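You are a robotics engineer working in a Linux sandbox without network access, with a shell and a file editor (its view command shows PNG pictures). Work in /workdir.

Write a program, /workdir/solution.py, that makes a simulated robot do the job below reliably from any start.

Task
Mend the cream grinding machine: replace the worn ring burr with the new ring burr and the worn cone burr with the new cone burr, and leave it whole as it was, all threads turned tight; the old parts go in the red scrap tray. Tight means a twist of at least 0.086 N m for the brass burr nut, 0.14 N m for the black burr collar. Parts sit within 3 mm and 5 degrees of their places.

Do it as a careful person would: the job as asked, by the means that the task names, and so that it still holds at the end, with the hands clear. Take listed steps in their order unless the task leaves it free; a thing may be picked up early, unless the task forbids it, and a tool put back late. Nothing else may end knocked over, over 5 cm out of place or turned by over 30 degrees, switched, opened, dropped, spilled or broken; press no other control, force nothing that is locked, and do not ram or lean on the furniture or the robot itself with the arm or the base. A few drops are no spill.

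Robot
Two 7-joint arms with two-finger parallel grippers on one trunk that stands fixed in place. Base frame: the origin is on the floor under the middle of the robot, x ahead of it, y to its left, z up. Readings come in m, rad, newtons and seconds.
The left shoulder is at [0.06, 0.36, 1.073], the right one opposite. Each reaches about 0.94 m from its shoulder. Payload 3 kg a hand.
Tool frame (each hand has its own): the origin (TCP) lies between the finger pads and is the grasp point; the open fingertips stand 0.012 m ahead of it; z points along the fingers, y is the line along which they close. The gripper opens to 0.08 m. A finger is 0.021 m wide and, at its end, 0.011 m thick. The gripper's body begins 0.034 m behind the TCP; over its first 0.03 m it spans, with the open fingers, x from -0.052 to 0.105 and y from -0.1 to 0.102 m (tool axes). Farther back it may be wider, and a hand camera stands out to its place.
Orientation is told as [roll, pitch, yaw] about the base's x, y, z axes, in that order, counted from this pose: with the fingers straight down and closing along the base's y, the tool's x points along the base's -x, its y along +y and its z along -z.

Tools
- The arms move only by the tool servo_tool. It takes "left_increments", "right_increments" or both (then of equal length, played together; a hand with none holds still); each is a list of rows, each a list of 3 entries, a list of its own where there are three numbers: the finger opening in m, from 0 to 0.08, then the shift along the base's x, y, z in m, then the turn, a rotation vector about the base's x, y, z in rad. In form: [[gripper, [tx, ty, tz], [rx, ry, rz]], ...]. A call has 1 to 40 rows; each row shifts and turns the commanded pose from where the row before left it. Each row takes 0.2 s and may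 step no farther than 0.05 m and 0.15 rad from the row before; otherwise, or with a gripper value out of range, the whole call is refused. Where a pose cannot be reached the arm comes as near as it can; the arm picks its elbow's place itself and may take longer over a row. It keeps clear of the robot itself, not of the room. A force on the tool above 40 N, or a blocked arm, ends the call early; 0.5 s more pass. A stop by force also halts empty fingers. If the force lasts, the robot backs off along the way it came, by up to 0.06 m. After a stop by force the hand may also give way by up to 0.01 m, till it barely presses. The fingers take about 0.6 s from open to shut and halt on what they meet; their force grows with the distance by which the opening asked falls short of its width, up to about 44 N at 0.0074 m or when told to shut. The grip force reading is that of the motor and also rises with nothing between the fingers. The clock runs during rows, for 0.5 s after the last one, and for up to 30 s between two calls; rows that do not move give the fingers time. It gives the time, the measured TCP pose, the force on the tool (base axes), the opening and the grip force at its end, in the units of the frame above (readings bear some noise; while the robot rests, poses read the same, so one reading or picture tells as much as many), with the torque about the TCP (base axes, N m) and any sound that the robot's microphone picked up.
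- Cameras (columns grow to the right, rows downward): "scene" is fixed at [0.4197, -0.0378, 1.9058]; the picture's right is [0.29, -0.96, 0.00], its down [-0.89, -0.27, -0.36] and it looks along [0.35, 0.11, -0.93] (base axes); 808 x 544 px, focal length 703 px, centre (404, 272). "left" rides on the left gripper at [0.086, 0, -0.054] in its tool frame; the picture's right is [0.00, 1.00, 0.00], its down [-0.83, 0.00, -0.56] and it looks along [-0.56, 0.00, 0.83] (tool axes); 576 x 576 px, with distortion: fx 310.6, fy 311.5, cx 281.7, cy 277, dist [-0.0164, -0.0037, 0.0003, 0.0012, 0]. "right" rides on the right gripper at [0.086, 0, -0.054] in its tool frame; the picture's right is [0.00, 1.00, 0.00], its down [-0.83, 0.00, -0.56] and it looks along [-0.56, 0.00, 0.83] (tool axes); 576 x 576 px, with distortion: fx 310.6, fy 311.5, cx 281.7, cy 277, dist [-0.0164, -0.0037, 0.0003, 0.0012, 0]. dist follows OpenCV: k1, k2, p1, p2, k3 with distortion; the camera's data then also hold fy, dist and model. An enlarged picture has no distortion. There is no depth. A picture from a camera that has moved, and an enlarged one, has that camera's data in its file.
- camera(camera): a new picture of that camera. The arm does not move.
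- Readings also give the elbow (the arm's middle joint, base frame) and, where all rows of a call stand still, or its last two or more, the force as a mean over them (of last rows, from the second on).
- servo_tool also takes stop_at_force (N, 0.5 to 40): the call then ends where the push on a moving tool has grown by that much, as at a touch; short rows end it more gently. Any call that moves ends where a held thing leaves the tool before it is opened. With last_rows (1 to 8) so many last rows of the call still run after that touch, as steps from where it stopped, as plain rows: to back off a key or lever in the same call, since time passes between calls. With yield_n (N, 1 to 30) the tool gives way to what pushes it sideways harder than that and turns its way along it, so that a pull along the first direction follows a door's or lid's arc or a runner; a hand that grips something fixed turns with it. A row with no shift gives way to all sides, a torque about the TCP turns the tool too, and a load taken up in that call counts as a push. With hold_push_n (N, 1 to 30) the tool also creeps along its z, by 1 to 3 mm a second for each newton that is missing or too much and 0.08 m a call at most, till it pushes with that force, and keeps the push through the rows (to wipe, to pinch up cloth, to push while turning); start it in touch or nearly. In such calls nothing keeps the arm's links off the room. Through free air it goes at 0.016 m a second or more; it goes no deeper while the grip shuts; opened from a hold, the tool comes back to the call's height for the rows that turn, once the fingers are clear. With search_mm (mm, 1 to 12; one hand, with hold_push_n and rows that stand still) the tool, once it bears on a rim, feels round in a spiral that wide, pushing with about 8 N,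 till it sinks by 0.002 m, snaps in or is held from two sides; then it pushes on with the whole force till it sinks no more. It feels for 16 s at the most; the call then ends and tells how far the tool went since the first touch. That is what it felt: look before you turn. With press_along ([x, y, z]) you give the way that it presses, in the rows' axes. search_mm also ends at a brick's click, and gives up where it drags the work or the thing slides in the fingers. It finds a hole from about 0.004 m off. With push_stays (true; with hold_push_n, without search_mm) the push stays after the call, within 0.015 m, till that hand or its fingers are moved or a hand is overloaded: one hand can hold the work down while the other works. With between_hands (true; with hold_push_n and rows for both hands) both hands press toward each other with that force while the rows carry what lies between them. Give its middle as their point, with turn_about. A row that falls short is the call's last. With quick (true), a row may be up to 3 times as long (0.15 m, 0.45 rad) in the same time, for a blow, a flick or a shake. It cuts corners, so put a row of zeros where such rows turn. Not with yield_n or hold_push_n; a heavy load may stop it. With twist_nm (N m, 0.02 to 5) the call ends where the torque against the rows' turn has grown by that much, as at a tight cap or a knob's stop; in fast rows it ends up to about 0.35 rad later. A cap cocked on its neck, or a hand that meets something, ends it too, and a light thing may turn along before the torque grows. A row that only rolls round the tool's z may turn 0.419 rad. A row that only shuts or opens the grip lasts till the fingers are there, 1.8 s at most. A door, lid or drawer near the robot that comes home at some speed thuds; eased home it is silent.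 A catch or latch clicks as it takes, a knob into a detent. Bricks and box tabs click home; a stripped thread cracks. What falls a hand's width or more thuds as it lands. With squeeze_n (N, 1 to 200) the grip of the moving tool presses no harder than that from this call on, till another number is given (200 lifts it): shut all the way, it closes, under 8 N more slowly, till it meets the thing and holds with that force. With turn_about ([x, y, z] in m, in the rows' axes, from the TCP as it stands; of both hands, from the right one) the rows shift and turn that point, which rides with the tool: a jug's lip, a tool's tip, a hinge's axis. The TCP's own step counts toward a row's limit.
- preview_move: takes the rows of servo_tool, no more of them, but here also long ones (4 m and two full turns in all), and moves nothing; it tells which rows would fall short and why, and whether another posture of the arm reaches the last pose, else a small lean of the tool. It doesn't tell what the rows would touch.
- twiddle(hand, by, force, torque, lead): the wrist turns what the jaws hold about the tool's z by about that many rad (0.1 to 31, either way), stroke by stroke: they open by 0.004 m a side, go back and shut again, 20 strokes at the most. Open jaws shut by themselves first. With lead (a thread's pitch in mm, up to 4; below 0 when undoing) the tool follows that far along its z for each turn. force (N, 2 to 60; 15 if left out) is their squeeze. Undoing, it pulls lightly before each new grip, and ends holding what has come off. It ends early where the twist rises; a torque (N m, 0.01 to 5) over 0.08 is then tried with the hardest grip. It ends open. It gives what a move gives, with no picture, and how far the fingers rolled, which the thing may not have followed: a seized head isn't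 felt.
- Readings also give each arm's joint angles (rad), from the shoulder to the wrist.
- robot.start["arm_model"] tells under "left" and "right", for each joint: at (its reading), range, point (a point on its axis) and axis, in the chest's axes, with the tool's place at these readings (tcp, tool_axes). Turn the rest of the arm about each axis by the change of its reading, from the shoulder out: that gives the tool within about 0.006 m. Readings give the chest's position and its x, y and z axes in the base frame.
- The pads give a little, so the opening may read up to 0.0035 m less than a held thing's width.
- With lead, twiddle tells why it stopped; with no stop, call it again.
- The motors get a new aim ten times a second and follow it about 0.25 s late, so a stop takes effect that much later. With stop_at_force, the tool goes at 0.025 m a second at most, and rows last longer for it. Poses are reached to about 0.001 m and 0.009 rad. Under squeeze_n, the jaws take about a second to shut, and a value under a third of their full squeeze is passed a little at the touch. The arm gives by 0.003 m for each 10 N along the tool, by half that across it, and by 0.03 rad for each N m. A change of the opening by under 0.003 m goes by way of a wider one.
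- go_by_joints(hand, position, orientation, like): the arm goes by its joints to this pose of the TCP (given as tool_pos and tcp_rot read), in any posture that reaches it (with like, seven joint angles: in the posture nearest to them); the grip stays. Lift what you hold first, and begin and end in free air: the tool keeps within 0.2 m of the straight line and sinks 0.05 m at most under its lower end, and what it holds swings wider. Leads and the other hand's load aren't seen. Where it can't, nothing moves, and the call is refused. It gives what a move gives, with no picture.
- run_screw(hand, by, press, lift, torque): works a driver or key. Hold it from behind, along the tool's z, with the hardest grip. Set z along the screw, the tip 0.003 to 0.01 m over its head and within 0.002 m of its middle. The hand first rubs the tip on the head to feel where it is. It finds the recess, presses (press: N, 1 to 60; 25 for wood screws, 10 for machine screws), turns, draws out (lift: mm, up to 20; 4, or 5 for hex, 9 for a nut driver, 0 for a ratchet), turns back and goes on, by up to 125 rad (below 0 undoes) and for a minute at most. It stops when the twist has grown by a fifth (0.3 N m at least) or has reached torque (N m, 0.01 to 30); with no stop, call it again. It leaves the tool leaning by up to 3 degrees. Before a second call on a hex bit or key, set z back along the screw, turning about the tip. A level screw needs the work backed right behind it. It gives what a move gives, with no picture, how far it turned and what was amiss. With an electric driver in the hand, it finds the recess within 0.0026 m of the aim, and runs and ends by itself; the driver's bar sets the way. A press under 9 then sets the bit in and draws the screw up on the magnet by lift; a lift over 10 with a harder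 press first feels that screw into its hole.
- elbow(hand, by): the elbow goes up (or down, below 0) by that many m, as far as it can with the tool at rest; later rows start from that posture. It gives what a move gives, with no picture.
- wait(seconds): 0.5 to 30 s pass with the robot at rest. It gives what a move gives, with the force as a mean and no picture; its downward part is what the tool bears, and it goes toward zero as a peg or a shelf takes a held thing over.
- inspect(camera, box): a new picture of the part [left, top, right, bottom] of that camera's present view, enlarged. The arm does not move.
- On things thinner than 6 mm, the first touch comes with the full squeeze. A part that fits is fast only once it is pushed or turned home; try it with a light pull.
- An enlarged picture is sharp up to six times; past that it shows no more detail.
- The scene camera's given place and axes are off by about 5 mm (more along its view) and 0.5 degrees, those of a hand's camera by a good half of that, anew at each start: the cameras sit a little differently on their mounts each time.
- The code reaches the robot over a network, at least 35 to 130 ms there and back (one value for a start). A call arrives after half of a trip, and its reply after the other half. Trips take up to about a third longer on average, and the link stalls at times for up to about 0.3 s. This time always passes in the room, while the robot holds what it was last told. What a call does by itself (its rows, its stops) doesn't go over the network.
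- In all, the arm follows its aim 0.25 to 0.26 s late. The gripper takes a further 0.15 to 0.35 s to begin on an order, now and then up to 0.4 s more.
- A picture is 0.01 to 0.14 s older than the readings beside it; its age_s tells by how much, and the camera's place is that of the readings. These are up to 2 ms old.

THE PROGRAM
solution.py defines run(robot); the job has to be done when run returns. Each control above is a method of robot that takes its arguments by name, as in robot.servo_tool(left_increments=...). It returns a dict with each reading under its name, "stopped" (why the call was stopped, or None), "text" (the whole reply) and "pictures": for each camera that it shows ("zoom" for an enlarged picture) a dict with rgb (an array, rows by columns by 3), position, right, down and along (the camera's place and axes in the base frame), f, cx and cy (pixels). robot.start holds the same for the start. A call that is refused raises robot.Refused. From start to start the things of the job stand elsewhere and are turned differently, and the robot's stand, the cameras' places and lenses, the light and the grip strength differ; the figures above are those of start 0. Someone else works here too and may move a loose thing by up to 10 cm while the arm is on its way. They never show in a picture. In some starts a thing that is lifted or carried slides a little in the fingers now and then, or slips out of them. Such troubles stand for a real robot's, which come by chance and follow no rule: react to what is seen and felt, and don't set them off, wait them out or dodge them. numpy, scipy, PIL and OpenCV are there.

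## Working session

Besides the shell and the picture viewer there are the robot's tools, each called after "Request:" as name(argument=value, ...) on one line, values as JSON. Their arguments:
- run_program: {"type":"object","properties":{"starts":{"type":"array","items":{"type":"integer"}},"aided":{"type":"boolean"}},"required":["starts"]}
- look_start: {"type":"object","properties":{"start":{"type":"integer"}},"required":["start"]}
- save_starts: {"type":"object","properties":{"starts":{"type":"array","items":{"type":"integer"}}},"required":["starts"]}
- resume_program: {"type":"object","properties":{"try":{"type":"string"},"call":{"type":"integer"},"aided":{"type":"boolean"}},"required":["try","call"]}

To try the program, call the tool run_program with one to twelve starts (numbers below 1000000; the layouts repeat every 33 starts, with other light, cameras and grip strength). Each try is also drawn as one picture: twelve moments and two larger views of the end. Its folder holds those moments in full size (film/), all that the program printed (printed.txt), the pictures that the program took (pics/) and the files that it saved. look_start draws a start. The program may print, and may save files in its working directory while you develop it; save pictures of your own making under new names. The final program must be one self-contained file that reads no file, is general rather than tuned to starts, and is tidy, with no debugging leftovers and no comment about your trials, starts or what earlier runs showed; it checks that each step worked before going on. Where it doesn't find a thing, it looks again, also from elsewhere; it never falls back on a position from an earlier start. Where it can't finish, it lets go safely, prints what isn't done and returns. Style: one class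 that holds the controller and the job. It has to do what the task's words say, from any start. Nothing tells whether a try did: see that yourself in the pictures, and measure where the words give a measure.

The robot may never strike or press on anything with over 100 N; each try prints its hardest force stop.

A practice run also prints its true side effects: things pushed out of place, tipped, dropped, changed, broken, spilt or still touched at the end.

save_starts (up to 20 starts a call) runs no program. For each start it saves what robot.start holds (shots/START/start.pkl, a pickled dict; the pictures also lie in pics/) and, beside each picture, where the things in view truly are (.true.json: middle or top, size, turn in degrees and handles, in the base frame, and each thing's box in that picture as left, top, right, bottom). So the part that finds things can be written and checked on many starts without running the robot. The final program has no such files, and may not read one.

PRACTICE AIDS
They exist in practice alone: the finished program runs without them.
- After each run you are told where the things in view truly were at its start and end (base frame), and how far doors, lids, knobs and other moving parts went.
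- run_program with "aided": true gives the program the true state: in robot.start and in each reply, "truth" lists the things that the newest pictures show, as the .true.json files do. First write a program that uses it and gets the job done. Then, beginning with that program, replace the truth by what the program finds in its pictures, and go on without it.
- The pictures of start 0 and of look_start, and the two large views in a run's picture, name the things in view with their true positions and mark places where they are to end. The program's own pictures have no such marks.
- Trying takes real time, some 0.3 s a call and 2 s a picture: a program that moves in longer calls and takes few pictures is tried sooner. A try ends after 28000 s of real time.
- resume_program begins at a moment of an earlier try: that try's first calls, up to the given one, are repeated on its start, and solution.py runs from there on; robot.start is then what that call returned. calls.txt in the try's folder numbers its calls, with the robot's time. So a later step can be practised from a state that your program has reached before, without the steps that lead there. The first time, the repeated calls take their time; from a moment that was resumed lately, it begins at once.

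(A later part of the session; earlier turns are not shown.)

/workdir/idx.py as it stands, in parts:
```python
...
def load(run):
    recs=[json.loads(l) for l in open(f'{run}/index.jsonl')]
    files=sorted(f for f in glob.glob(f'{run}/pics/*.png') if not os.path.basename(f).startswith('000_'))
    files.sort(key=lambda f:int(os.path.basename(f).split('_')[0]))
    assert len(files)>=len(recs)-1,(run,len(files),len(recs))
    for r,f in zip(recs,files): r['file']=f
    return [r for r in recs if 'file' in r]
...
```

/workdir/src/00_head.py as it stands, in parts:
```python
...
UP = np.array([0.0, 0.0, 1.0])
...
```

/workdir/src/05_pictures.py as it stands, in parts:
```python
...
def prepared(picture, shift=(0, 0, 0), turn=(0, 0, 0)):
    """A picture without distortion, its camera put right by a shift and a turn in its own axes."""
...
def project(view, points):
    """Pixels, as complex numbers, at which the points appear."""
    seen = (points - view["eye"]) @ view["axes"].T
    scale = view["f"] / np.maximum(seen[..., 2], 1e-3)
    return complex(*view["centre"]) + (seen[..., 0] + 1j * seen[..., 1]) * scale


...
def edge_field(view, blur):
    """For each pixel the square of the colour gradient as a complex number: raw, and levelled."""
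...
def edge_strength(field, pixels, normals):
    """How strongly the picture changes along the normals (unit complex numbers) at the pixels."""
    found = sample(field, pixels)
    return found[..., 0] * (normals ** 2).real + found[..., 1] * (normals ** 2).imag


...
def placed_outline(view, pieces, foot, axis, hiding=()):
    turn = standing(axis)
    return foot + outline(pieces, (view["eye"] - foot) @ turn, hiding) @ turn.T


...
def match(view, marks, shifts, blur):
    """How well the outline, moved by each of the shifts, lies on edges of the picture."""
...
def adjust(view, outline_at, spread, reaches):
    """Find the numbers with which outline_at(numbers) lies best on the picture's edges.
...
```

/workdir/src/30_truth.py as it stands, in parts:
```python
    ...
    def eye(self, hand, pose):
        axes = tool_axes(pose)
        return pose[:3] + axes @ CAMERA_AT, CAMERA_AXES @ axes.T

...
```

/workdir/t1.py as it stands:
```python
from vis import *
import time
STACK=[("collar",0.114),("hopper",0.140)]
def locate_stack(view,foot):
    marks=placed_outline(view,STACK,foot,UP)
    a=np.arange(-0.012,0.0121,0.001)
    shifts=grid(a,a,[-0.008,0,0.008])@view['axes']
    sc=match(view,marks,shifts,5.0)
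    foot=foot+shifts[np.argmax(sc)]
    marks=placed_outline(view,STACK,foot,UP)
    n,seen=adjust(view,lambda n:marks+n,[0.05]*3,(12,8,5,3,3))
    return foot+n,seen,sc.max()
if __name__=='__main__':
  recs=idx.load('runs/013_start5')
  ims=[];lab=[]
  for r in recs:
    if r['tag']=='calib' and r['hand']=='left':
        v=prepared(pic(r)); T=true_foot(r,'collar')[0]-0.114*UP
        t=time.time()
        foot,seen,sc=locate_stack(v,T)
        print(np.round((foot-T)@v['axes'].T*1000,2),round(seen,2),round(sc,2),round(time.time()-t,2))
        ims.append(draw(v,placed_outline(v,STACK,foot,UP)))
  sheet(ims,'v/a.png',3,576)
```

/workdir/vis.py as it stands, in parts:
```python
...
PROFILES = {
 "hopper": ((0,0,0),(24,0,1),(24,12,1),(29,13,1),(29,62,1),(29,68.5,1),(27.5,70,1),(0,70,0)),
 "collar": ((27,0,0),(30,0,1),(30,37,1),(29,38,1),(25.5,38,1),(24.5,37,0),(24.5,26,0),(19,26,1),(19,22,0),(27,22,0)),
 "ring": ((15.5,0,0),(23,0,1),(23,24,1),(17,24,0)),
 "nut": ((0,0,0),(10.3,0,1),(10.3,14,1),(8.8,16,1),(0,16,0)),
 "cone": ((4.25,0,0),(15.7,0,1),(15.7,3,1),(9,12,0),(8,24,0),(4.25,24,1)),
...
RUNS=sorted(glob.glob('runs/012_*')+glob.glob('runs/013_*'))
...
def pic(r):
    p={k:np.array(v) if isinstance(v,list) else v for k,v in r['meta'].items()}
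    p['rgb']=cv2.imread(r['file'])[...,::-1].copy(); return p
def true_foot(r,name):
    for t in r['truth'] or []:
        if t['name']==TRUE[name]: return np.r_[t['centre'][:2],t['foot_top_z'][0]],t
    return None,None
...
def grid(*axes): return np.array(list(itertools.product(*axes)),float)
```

View /workdir/v/a.png

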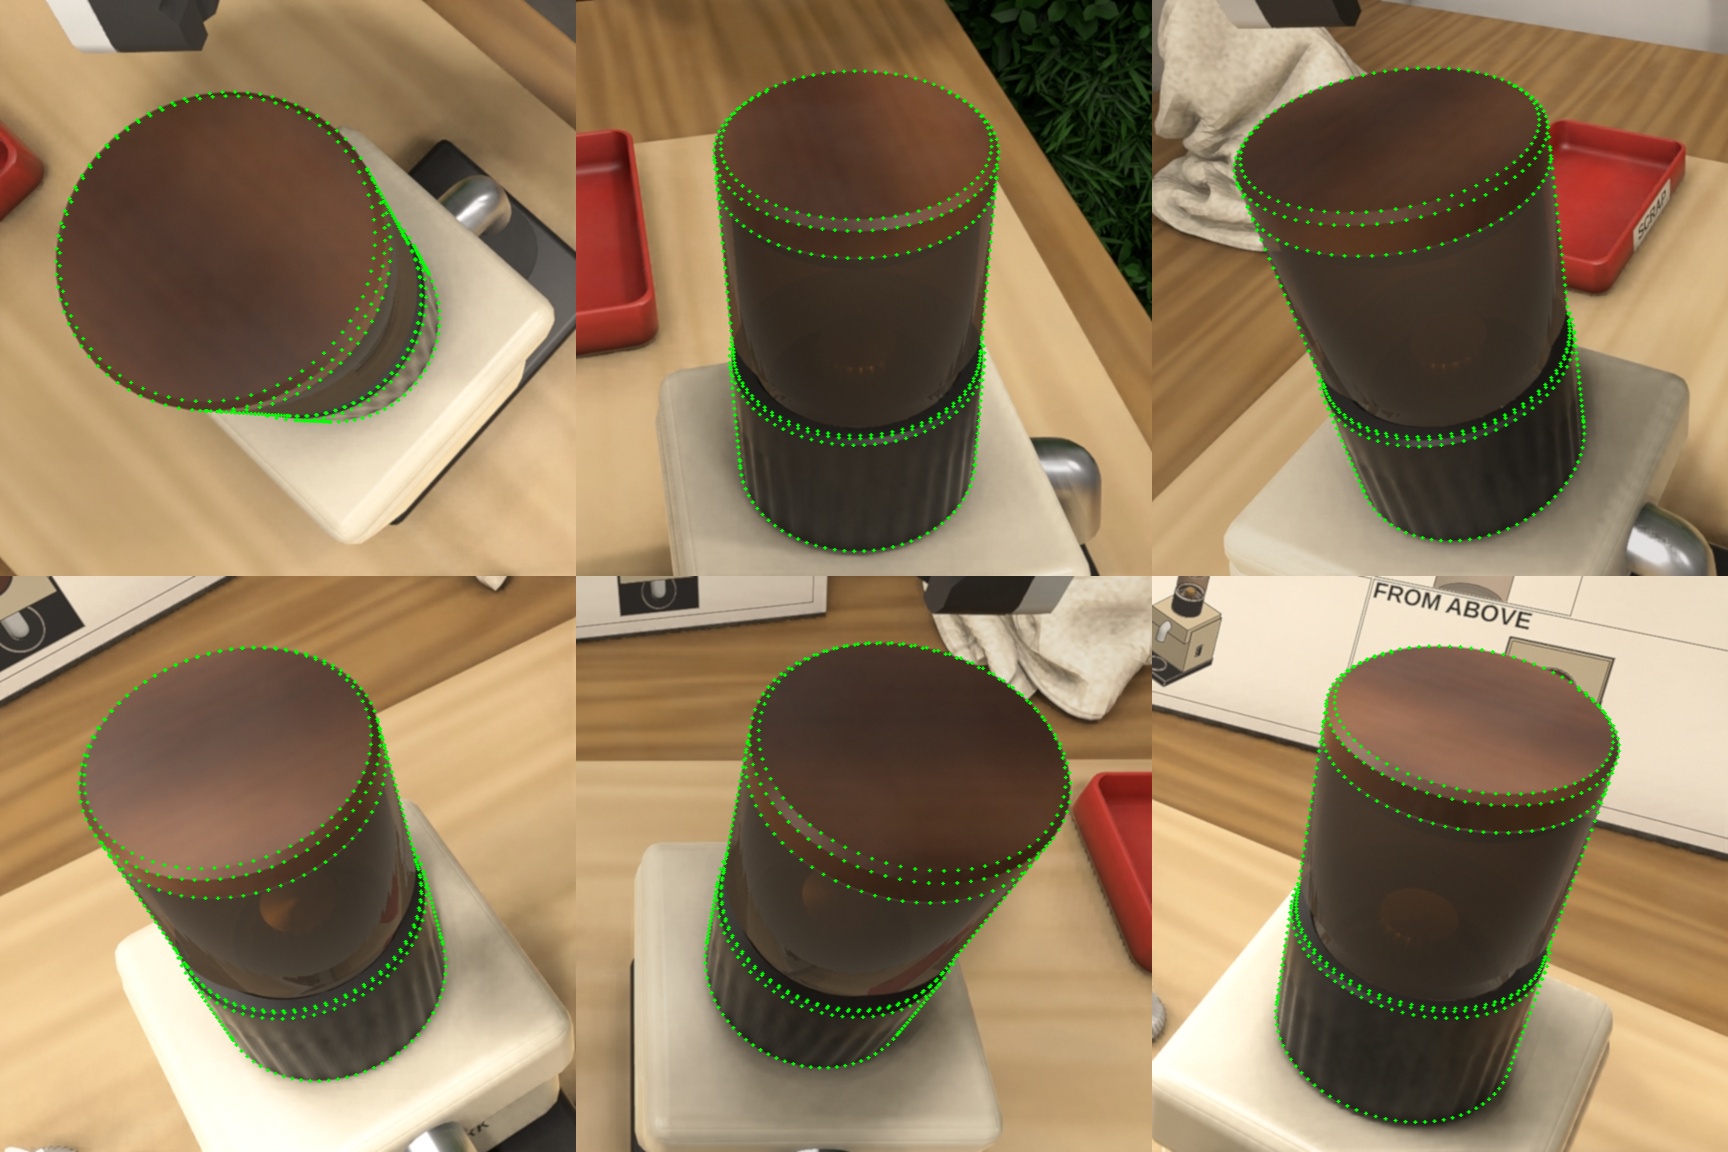

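```bash
cd /workdir && cat > t2.py <<'EOF'
from vis import *
from t1 import locate_stack
def calibrate(obs, T0):
    # obs: list of (picture-view, found point)
    A=[];b=[]
    for v,p in obs:
        seen=v['axes']@(p-v['eye'])
        ray=seen/np.linalg.norm(seen)
        W=(np.eye(3)-0.7*np.outer(ray,ray))/(0.0006*np.linalg.norm(seen))
        # seen = R(turn) (axes (T - eye) - shift)
        A.append(W@np.hstack([v['axes'],-np.eye(3),np.cross(np.eye(3),seen).T])); b.append(W@v['axes']@(p-T0))
    A=np.vstack(A+[np.diag([1/0.05]*3+[1/0.002]*3+[1/0.004]*3)]); b=np.concatenate(b+[np.zeros(9)])
    x=np.linalg.lstsq(A,b,rcond=None)[0]
    return x,(A@x-b)[:-9],np.sqrt(np.diag(np.linalg.inv(A.T@A)))
cal={}
for run in RUNS:
    recs=idx.load(run)
    for h in ('left','right'):
        obs=[]
        for r in recs:
            if r['tag']=='calib' and r['hand']==h:
                v=prepared(pic(r)); T=true_foot(r,'collar')[0]-0.114*UP
                foot,seen,sc=locate_stack(v,T)
                v['edges']={}
                obs.append((v,foot+0.17*UP,seen))
        x,res,sd=calibrate([o[:2] for o in obs],T+0.17*UP)
        cal[run,h]=x
        print(run[5:],h[0],'T',np.round(x[:3]*1000,2),'dp',np.round(x[3:6]*1000,1),'dth',np.round(np.degrees(x[6:]),2),'rms',round(res.std(),2),'seen',round(min(o[2] for o in obs),2))
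print(sd)
pickle.dump(cal,open('cal.pkl','wb'))
EOF
python3 t2.py
```

```text
012_start3 l T [ 0.56  0.68 -0.82] dp [-2.3 -3.5 -1.4] dth [-0.08  0.09 -0.07] rms 0.54 seen 0.85
012_start3 r T [ 0.01 -0.13  0.39] dp [0.2 1.9 3.3] dth [-0.   -0.23 -0.08] rms 0.71 seen 0.86
012_start8 l T [ 1.49 -0.17 -1.03] dp [ 0.8 -0.1 -2.5] dth [0.23 0.14 0.09] rms 0.51 seen 0.86
012_start8 r T [ 0.37 -0.16 -0.17] dp [ 0.5 -1.7  0.6] dth [ 0.06 -0.27  0.  ] rms 0.72 seen 0.86
013_start0 l T [ 0.35  0.82 -1.04] dp [-0.8 -1.5 -0.3] dth [-0.01 -0.09  0.11] rms 0.54 seen 0.84
013_start0 r T [-0.32 -0.31  1.32] dp [ 0.3 -1.6 -0.3] dth [ 0.01 -0.2   0.46] rms 1.27 seen 0.86
013_start1 l T [ 0.96 -0.07 -0.61] dp [1.  0.3 2.3] dth [ 0.11  0.12 -0.02] rms 0.56 seen 0.87
013_start1 r T [ 0.22 -0.17  0.26] dp [-1.   2.1  0.8] dth [-0.13  0.07  0.02] rms 1.15 seen 0.87
013_start12 l T [-0.65  0.34 -0.71] dp [-0.4 -0.9 -2. ] dth [ 0.   -0.01 -0.28] rms 0.45 seen 0.81
013_start12 r T [ 0.47 -0.41  0.41] dp [1.5 0.3 5.9] dth [-0.17  0.03 -0.16] rms 0.85 seen 0.84
013_start13 l T [ 1.12 -0.2  -0.84] dp [ 0.8 -1.8 -6.5] dth [ 0.33 -0.24 -0.08] rms 0.76 seen 0.72
013_start13 r T [ 0.01 -0.09  0.2 ] dp [ 2.1  0.9 -0.5] dth [ 0.19 -0.19 -0.03] rms 0.89 seen 0.86
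013_start15 l T [-0.55  0.37 -0.58] dp [-3.5 -1.9 -0.8] dth [-0.13  0.08  0.06] rms 0.53 seen 0.87
013_start15 r T [ 0.28 -0.38  0.16] dp [ 2.   0.5 -2.6] dth [ 0.1  -0.39  0.08] rms 0.48 seen 0.84
013_start17 l T [ 0.74  0.44 -1.09] dp [ 1.  -1.5 -1.9] dth [-0.18  0.13  0.21] rms 0.54 seen 0.83
013_start17 r T [-0.14  0.03 -0.09] dp [-2.3 -3.1 -4.4] dth [-0.07  0.11 -0.07] rms 0.59 seen 0.84
013_start2 l T [-0.22 -0.55 -0.17] dp [-1.4 -0.8 -2.1] dth [-0.02  0.06 -0.01] rms 0.98 seen 0.82
013_start2 r T [ 0.39 -0.22  0.44] dp [-0.3 -1.4  4.4] dth [0.13 0.11 0.12] rms 0.63 seen 0.85
013_start22 l T [-0.05 -1.08 -0.23] dp [0.1 0.9 0.1] dth [-0.29 -0.02  0.12] rms 0.55 seen 0.81
013_start22 r T [ 0.49 -0.51  0.05] dp [ 1.5  1.9 -1.5] dth [-0.09  0.01 -0.09] rms 0.61 seen 0.84
013_start27 l T [ 0.3   0.78 -0.2 ] dp [ 0.7 -0.   0.8] dth [ 0.17 -0.28  0.11] rms 0.51 seen 0.87
013_start27 r T [-0.05 -0.12 -0.21] dp [-0.7 -0.7  1.5] dth [ 0.09 -0.19 -0.06] rms 0.73 seen 0.83
013_start32 l T [ 1.03 -1.05 -1.42] dp [-3.3 -0.8 -6.7] dth [-0.15  0.32 -0.11] rms 0.48 seen 0.85
013_start32 r T [ 0.39 -0.2   0.23] dp [ 1.2 -0.9  1.1] dth [-0.04 -0.04 -0.17] rms 0.41 seen 0.85
013_start5 l T [-0.56 -0.98 -0.25] dp [-0.7 -0.7  0.3] dth [0.21 0.1  0.09] rms 0.51 seen 0.82
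013_start5 r T [ 0.41 -0.07 -0.21] dp [0.4 0.5 4.9] dth [ 0.16  0.28 -0.13] rms 0.67 seen 0.86
013_start6 l T [ 0.09 -0.94 -1.05] dp [-1.1 -0.4  0.8] dth [ 0.15  0.2  -0.06] rms 0.73 seen 0.85
013_start6 r T [ 0.74 -0.06  0.74] dp [ 0.5  1.  -3.1] dth [0.14 0.06 0.07] rms 0.64 seen 0.85
[6.09188315e-05 8.26097378e-05 2.96469443e-04 2.68842986e-04
 3.64802394e-04 2.42508374e-04 1.28068917e-03 1.24850024e-03
 1.16296860e-03]
```

```bash
cd /workdir && cat > t3.py <<'EOF'
from vis import *
cal=pickle.load(open('cal.pkl','rb'))
def view_of(run,r):
    x=cal[run,r['hand']]
    return prepared(pic(r),x[3:6],x[6:]),x[:3]
def locate(view,pieces,foot,spread,hiding=(),span=0.006):
    marks=placed_outline(view,pieces,foot,UP,hiding)
    a=np.arange(-span,span+1e-5,0.0007)
    shifts=grid(a,a,[0])
    sc=match(view,marks,shifts,5.0)
    foot=foot+shifts[np.argmax(sc)]
    marks=placed_outline(view,pieces,foot,UP,hiding)
    n,seen=adjust(view,lambda n:marks+n,spread,(12,8,5,3,3))
    return foot+n,seen,sc.max()
def hough(view,foot,rs,zs,half):
    eye=view['eye']-foot; b=np.arctan2(eye[1],eye[0])
    ang=b+np.linspace(*half,40)
    out=np.zeros((len(zs),len(rs)))
    f=edge_field(view,1.2)[1]
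    for i,z in enumerate(zs):
        P=lambda a:foot+np.stack([rs[:,None]*np.cos(a),rs[:,None]*np.sin(a),z+0*rs[:,None]*a],-1)
        p0,p1=project(view,P(ang)),project(view,P(ang+0.01))
        n=1j*(p1-p0)/np.abs(p1-p0)
        out[i]=edge_strength(f,p0,n).mean(1)
    return out
if __name__=='__main__':
  import matplotlib; matplotlib.use('Agg'); import matplotlib.pyplot as plt
  fig,ax=plt.subplots(2,5,figsize=(20,14))
  for j,(kind,tags,R,H) in enumerate([("hopper",["loose hopper"],32,73),("collar",["loose collar"],32,41),("ring",["loose new ring"],26,27),("nut",["loose nut"],13,19),("cone",["loose new cone"],18,27)]):
    rs=np.arange(2,R,0.1)/1000; zs=np.arange(-3,H,0.1)/1000
    acc=[0,0];n=0;errs=[]
    for run in RUNS[:9]:
        for r in idx.load(run):
            if r['tag'] in tags:
                T,t=true_foot(r,r['tag'][6:])
                if T is None or t['tilt']>2: continue
                v,off=view_of(run,r)
                foot,seen,sc=locate(v,[(kind,0)],T+off,[0.02,0.02,0.0003])
                errs.append(np.r_[(foot-T-off)*1000,seen,sc])
                acc[0]=acc[0]+hough(v,foot,rs,zs,(-1.2,1.2)); acc[1]=acc[1]+hough(v,foot,rs,zs,(1.9,4.4)); n+=1
    print(kind,n,np.round(np.mean(errs,0),2),np.round(np.std(errs,0),2),np.round(np.min(errs,0)[3:],2))
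    for i in (0,1):
        ax[i,j].imshow(acc[i]/n,origin='lower',extent=[2,R,-3,H],vmin=0,vmax=0.7,aspect='auto'); p=np.array(PROFILES[kind]); ax[i,j].plot(p[:,0],p[:,1],'r.-',lw=0.5,ms=4); ax[i,j].set_xlim(R*0.45 if kind!='cone' else 2,R)
  plt.tight_layout(); plt.savefig('v/a.png',dpi=90)
EOF
python3 -c "import matplotlib" ; time python3 t3.py
```

```text
Traceback (most recent call last):
  File "<string>", line 1, in <module>
    import matplotlib
ModuleNotFoundError: No module named 'matplotlib'
Traceback (most recent call last):
  File "/workdir/t3.py", line 27, in <module>
    import matplotlib; matplotlib.use('Agg'); import matplotlib.pyplot as plt
    ^^^^^^^^^^^^^^^^^
ModuleNotFoundError: No module named 'matplotlib'

real	0m0.592s
user	0m0.713s
sys	0m0.056s
```

```bash
cd /workdir && python3 - <<'EOF'
s=open('t3.py').read()
s=s[:s.index("if __name__")]+'''
def panel(h,rs,zs,kind,size=(380,700)):
    im=cv2.applyColorMap((np.clip(h/0.75,0,1)*255).astype(np.uint8)[::-1],cv2.COLORMAP_VIRIDIS)
    im=cv2.resize(im,size,interpolation=cv2.INTER_LINEAR)
    X=lambda r:int((r-rs[0]*1000)/(rs[-1]-rs[0])/1000*size[0]); Y=lambda z:int(size[1]-(z-zs[0]*1000)/(zs[-1]-zs[0])/1000*size[1])
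    for r,z,d in PROFILES[kind]: cv2.circle(im,(X(r),Y(z)),3,(0,0,255) if d else (255,255,255),1)
    from scipy.ndimage import maximum_filter
    pk=np.argwhere((h==maximum_filter(h,9))&(h>0.3))
    pk=sorted(pk,key=lambda p:-h[tuple(p)])[:14]
    print('  ',[(round(rs[j]*1000,1),round(zs[i]*1000,1),round(h[i,j],2)) for i,j in pk].__repr__().replace('np.float64',''))
    return im
if __name__=='__main__':
  cols=[]
  for j,(kind,tags,R,H) in enumerate([("hopper",["loose hopper"],32,73),("collar",["loose collar"],32,41),("ring",["loose new ring"],26,27),("nut",["loose nut"],13,19),("cone",["loose new cone"],18,27)]):
    rs=np.arange(2 if kind=='cone' else R*0.45,R,0.1)/1000; zs=np.arange(-3,H,0.1)/1000
    acc=[0,0];n=0;errs=[]
    for run in RUNS[:9]:
        for r in idx.load(run):
            if r['tag'] in tags:
                T,t=true_foot(r,r['tag'][6:])
                if T is None or t['tilt']>2: continue
                v,off=view_of(run,r)
                foot,seen,sc=locate(v,[(kind,0)],T+off,[0.02,0.02,0.0003])
                errs.append(np.r_[(foot-T-off)*1000,seen,sc])
                acc[0]=acc[0]+hough(v,foot,rs,zs,(-1.4,1.4)); acc[1]=acc[1]+hough(v,foot,rs,zs,(1.7,4.6)); n+=1
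    print(kind,n,np.round(np.mean(errs,0),2),np.round(np.std(errs,0),2),np.round(np.min(errs,0)[3:],2))
    cols.append(np.vstack([panel(a/n,rs,zs,kind) for a in acc]))
  cv2.imwrite('v/a.png',np.hstack(cols))
'''
open('t3.py','w').write(s)
EOF
time python3 t3.py
```

```text
hopper 16 [-0.2   0.09  0.01  0.9   0.73] [0.4  0.33 0.11 0.01 0.01] [0.88 0.71]
   [((29.0), (68.4), (0.76)), ((29.2), (62.6), (0.71)), ((29.1), (21.8), (0.66)), ((27.5), (69.9), (0.66)), ((24.2), (1.1), (0.6)), ((28.4), (71.5), (0.45)), ((23.3), (21.9), (0.42)), ((24.3), (24.4), (0.41)), ((29.2), (35.2), (0.38)), ((21.4), (17.4), (0.37)), ((20.9), (16.2), (0.37)), ((26.9), (15.3), (0.37)), ((26.6), (14.5), (0.37)), ((28.7), (13.3), (0.36))]
   [((28.7), (68.9), (0.81))]
collar 16 [ 0.07  0.32 -0.37  0.94  0.65] [0.34 0.25 0.1  0.02 0.01] [0.91 0.62]
   [((29.8), (36.9), (0.76)), ((28.9), (37.8), (0.69)), ((24.5), (36.8), (0.63)), ((25.6), (38.1), (0.61)), ((29.5), (39.0), (0.61)), ((19.2), (26.8), (0.58)), ((30.0), (0.2), (0.53)), ((31.3), (3.5), (0.46)), ((31.2), (-3.0), (0.41)), ((31.2), (-1.7), (0.4)), ((15.9), (22.7), (0.37)), ((25.5), (28.9), (0.31))]
   [((29.3), (37.6), (0.82)), ((19.0), (22.2), (0.77)), ((19.1), (25.8), (0.75)), ((25.5), (38.0), (0.74)), ((24.5), (37.0), (0.73)), ((23.1), (40.3), (0.52)), ((26.6), (34.8), (0.47)), ((18.3), (12.1), (0.44)), ((26.8), (1.8), (0.41)), ((31.5), (32.4), (0.38)), ((24.8), (28.5), (0.37)), ((21.3), (8.6), (0.35)), ((14.7), (16.4), (0.33)), ((17.7), (29.5), (0.33))]
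ring 17 [-0.48  0.42 -0.22  0.88  0.74] [0.42 0.31 0.14 0.04 0.02] [0.78 0.71]
   [((23.0), (24.0), (0.77)), ((23.0), (1.6), (0.71)), ((25.3), (1.5), (0.46)), ((25.4), (6.7), (0.43)), ((25.4), (3.6), (0.43)), ((25.5), (5.0), (0.43)), ((23.7), (-2.3), (0.41)), ((23.8), (-1.0), (0.41)), ((15.2), (24.1), (0.38)), ((12.8), (19.6), (0.33))]
   [((22.9), (24.0), (0.74)), ((12.1), (17.9), (0.35)), ((11.7), (7.5), (0.3)), ((15.2), (24.1), (0.3))]
nut 17 [-0.51  0.26  0.05  0.74  0.59] [0.42 0.62 0.02 0.03 0.03] [0.66 0.54]
   [((8.9), (16.0), (0.73)), ((10.2), (1.1), (0.45)), ((9.4), (-0.8), (0.4)), ((11.8), (4.0), (0.4)), ((11.9), (5.2), (0.38)), ((8.3), (-2.6), (0.33))]
   [((8.8), (16.0), (0.76)), ((12.0), (12.0), (0.31))]
cone 29 [-0.47 -0.08  0.06  0.72  0.61] [1.09 1.18 0.03 0.14 0.12] [0. 0.]
   [((4.4), (24.1), (0.79)), ((16.5), (1.2), (0.45)), ((15.7), (-0.4), (0.43)), ((17.7), (1.2), (0.42)), ((16.3), (-1.5), (0.42)), ((17.9), (4.2), (0.41)), ((2.3), (24.2), (0.4)), ((2.0), (20.5), (0.37))]
   [((4.4), (24.0), (0.77))]
real	1m0.959s
user	1m0.118s
sys	0m0.514s
```

View /workdir/v/a.png

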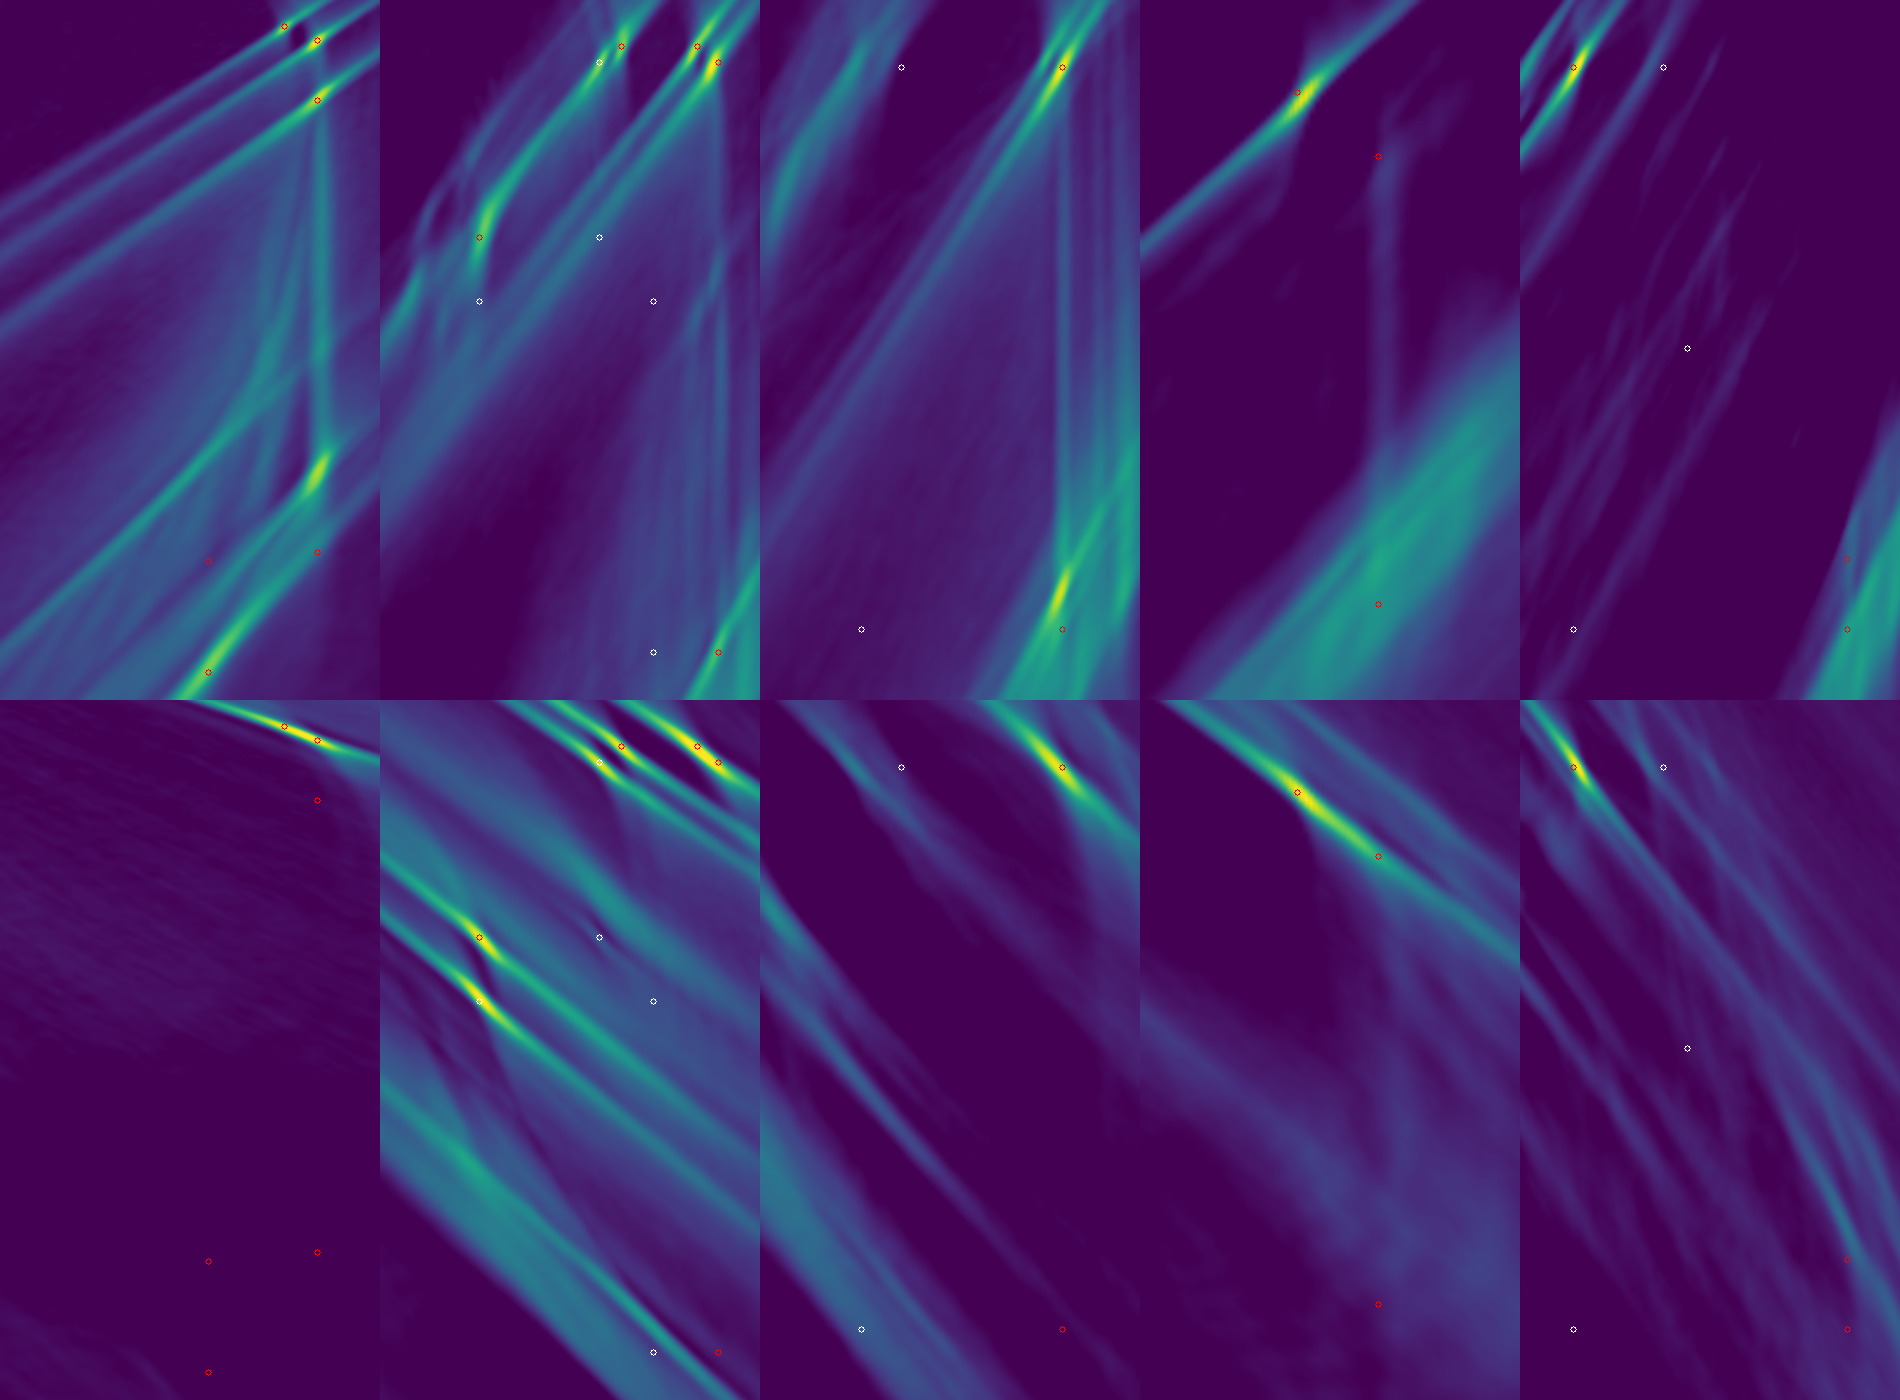

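```bash
cd /workdir && cat > prof.py <<'EOF'
PROFILES = {
 "hopper": ((0,0,0),(24.2,0.5,1),(24.2,12,0),(29,22,1),(29,62.4,1),(29,68.5,1),(27.5,70,1),(0,70,0)),
 "collar": ((27,0,0),(29.8,0,1),(29.8,37,1),(28.9,38,1),(25.5,38,1),(24.5,37,1),(24.5,26,0),(19,26,1),(19,22,1),(27,22,0)),
 "ring": ((17,0,0),(21.5,0,0),(23,1.5,1),(23,24,1),(16,24,0),(12,10,0)),
 "nut": ((0,0,0),(10.2,0.6,1),(10.2,14,1),(8.85,16,1),(0,16,0)),
 "cone": ((4.4,0,0),(15.8,0,1),(15.8,3,1),(9,12,0),(8,24,0),(4.4,24,1)),
 "seat": ((0,0,0),(26.5,0,1),(26.5,8,1),(25,9,1),(24,9,1),(24,1,0),(0,1,0)),
 "shaft": ((0,0,0),(12,3,1),(4,3,1),(4,24,1),(3,24,1),(3,36,1),(0,36,0)),
}
EOF
python3 t2.py | awk '{print}' | cut -c1-120 | head -28 > cal.out; awk '{print}' cal.out | sed -n '1,6p'
cat > t4.py <<'EOF'
from t3 import *
cols=[]
for kind,tags,R0,R,H in [("seat",["under new cone","machine worn cone","machine nut"],20,30,14),("shaft",["under new cone"],1,14,39)]:
    rs=np.arange(R0,R,0.1)/1000; zs=np.arange(-3,H,0.1)/1000
    acc=[0,0];n=0;errs=[]
    for run in RUNS:
        recs=idx.load(run); T=true_foot(recs[1],'collar')[0]-0.002*UP
        for r in recs:
            if r['tag'] in tags:
                v,off=view_of(run,r)
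                foot,seen,sc=locate(v,[("seat",0)],T+off,[0.02,0.02,0.0001],span=0.002)
                errs.append(np.r_[(foot-T-off)*1000,seen,sc])
                if kind=='seat': foot=T+off
                acc[0]=acc[0]+hough(v,foot,rs,zs,(-1.4,1.4)); acc[1]=acc[1]+hough(v,foot,rs,zs,(1.7,4.6)); n+=1
    print(kind,n,np.round(np.mean(errs,0),2),np.round(np.std(errs,0),2),np.round(np.min(errs,0)[3:],2))
    cols+=[panel(a/n,rs,zs,kind,(400,600)) for a in acc]
cv2.imwrite('v/a.png',np.hstack(cols))
EOF
python3 t4.py
```

```text
012_start3 l T [ 0.5   0.73 -0.92] dp [-2.3 -3.5 -1.2] dth [-0.1   0.09 -0.06] rms 0.36 seen 0.91
012_start3 r T [-0.06 -0.13  0.34] dp [0.2 2.  3.5] dth [-0.02 -0.24 -0.08] rms 0.7 seen 0.88
012_start8 l T [ 1.45 -0.1  -1.03] dp [ 0.8 -0.1 -2.3] dth [0.24 0.14 0.09] rms 0.44 seen 0.9
012_start8 r T [ 0.32 -0.13 -0.19] dp [ 0.6 -1.7  0.7] dth [ 0.08 -0.27  0.01] rms 0.72 seen 0.89
013_start0 l T [ 0.32  0.86 -1.22] dp [-0.9 -1.5 -0.1] dth [-0.03 -0.11  0.11] rms 0.41 seen 0.88
013_start0 r T [-0.35 -0.27  1.26] dp [ 0.2 -1.5 -0.1] dth [-0.02 -0.21  0.47] rms 1.29 seen 0.89
seat 59 [-0.02  0.11 -0.01  0.68  0.47] [0.71 0.57 0.01 0.05 0.07] [0.55 0.33]
   [((24.4), (9.5), (0.64)), ((26.1), (9.5), (0.63)), ((23.5), (7.5), (0.54)), ((27.0), (-0.7), (0.53)), ((27.1), (7.4), (0.48)), ((28.2), (2.1), (0.46)), ((28.3), (-3.0), (0.45)), ((29.8), (5.7), (0.43)), ((25.9), (13.1), (0.43)), ((26.2), (5.2), (0.43)), ((29.9), (1.7), (0.42)), ((28.5), (11.1), (0.4)), ((24.4), (5.6), (0.4)), ((23.6), (4.0), (0.4))]
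   [((23.4), (8.6), (0.53)), ((24.4), (9.7), (0.5)), ((26.0), (9.8), (0.49)), ((25.5), (5.7), (0.35)), ((27.2), (6.2), (0.34)), ((22.1), (12.6), (0.33)), ((27.8), (3.0), (0.31)), ((23.2), (13.2), (0.3))]
shaft 19 [-0.55 -0.24 -0.01  0.72  0.5 ] [0.32 0.49 0.   0.02 0.02] [0.68 0.47]
   [((11.5), (2.6), (0.55)), ((3.7), (4.8), (0.44)), ((11.0), (-1.1), (0.42)), ((3.5), (24.8), (0.41)), ((12.1), (1.0), (0.41)), ((1.7), (22.3), (0.35))]
   [((11.8), (3.8), (0.42)), ((2.4), (36.0), (0.34))]
```

View /workdir/v/a.png

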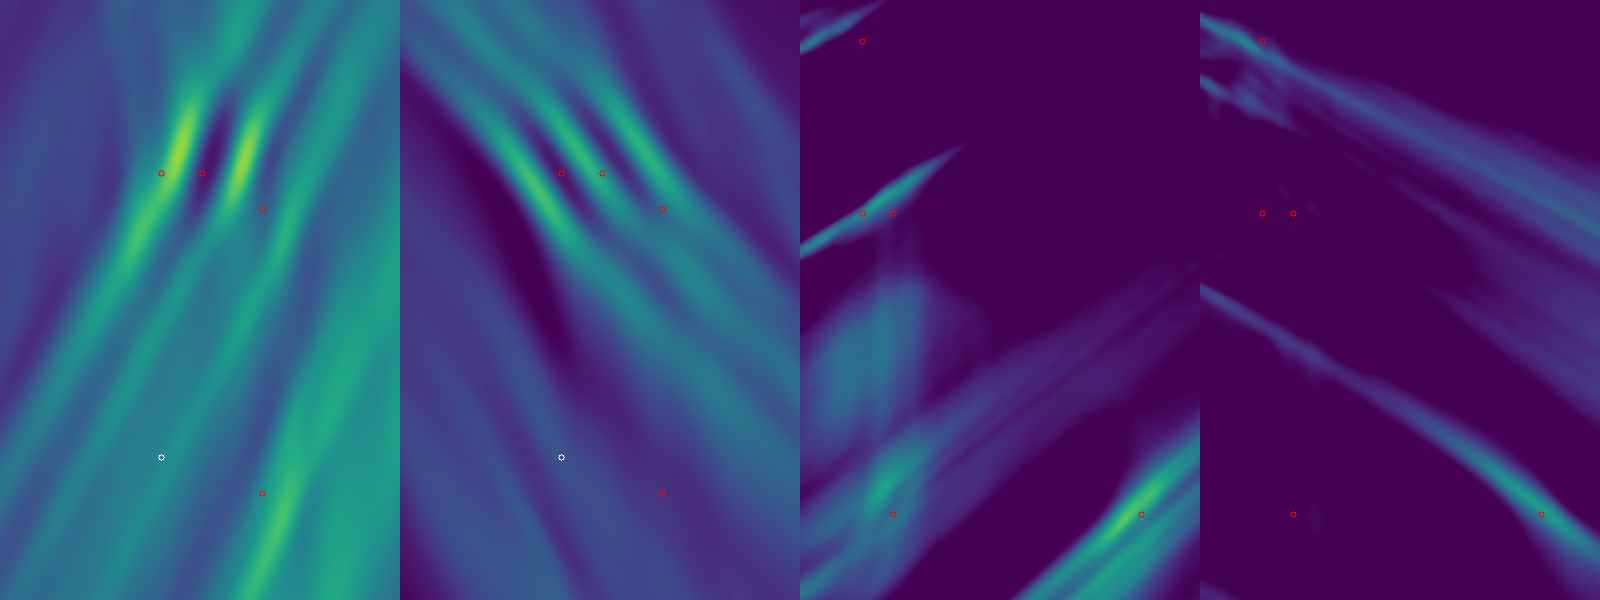

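```bash
cd /workdir && sed -i 's/^ "seat".*/ "seat": ((0,0,0),(27,0,1),(27,9,1),(26,10,1),(24.4,10,1),(23.4,9,1),(23.4,1,0),(0,1,0)),/; s/^ "shaft".*/ "shaft": ((0,0,0),(11.7,3,1),(3.8,3,1),(3.8,24,1),(3,25,1),(3,35.3,1),(2.3,36,1),(0,36,0)),/' prof.py && sed -i "s/if kind=='seat': foot=T+off/pass/" t4.py && python3 t4.py
```

```text
seat 59 [-0.28 -0.03 -0.02  0.82  0.47] [0.23 0.21 0.02 0.05 0.06] [0.73 0.34]
   [((26.0), (10.0), (0.77)), ((24.4), (10.1), (0.76)), ((27.0), (0.0), (0.63)), ((23.3), (7.6), (0.58)), ((27.0), (7.8), (0.58)), ((27.1), (1.9), (0.51)), ((28.0), (2.5), (0.51)), ((25.8), (13.5), (0.48)), ((28.1), (-3.0), (0.47)), ((29.7), (6.4), (0.47)), ((26.0), (5.4), (0.46)), ((29.8), (2.0), (0.44)), ((24.4), (6.3), (0.43)), ((28.5), (11.5), (0.42))]
   [((23.3), (9.0), (0.61)), ((24.4), (10.0), (0.58)), ((25.9), (10.2), (0.57)), ((25.5), (6.0), (0.37)), ((27.1), (6.6), (0.36)), ((22.0), (13.1), (0.35)), ((23.1), (13.7), (0.32)), ((27.6), (3.5), (0.31))]
shaft 19 [-0.16 -0.   -0.02  0.87  0.5 ] [0.19 0.21 0.02 0.03 0.02] [0.82 0.46]
   [((11.9), (2.6), (0.79)), ((4.0), (24.9), (0.7)), ((4.0), (3.3), (0.51)), ((1.9), (36.2), (0.5)), ((4.2), (4.8), (0.48)), ((11.4), (-1.2), (0.47)), ((2.7), (22.9), (0.46)), ((12.9), (1.8), (0.4)), ((1.3), (-2.8), (0.33)), ((4.1), (15.8), (0.33)), ((2.9), (13.8), (0.32)), ((1.0), (20.7), (0.32)), ((2.8), (12.4), (0.31)), ((4.1), (14.3), (0.31))]
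   [((11.9), (3.0), (0.64)), ((2.0), (35.9), (0.53)), ((3.0), (34.7), (0.37))]
```

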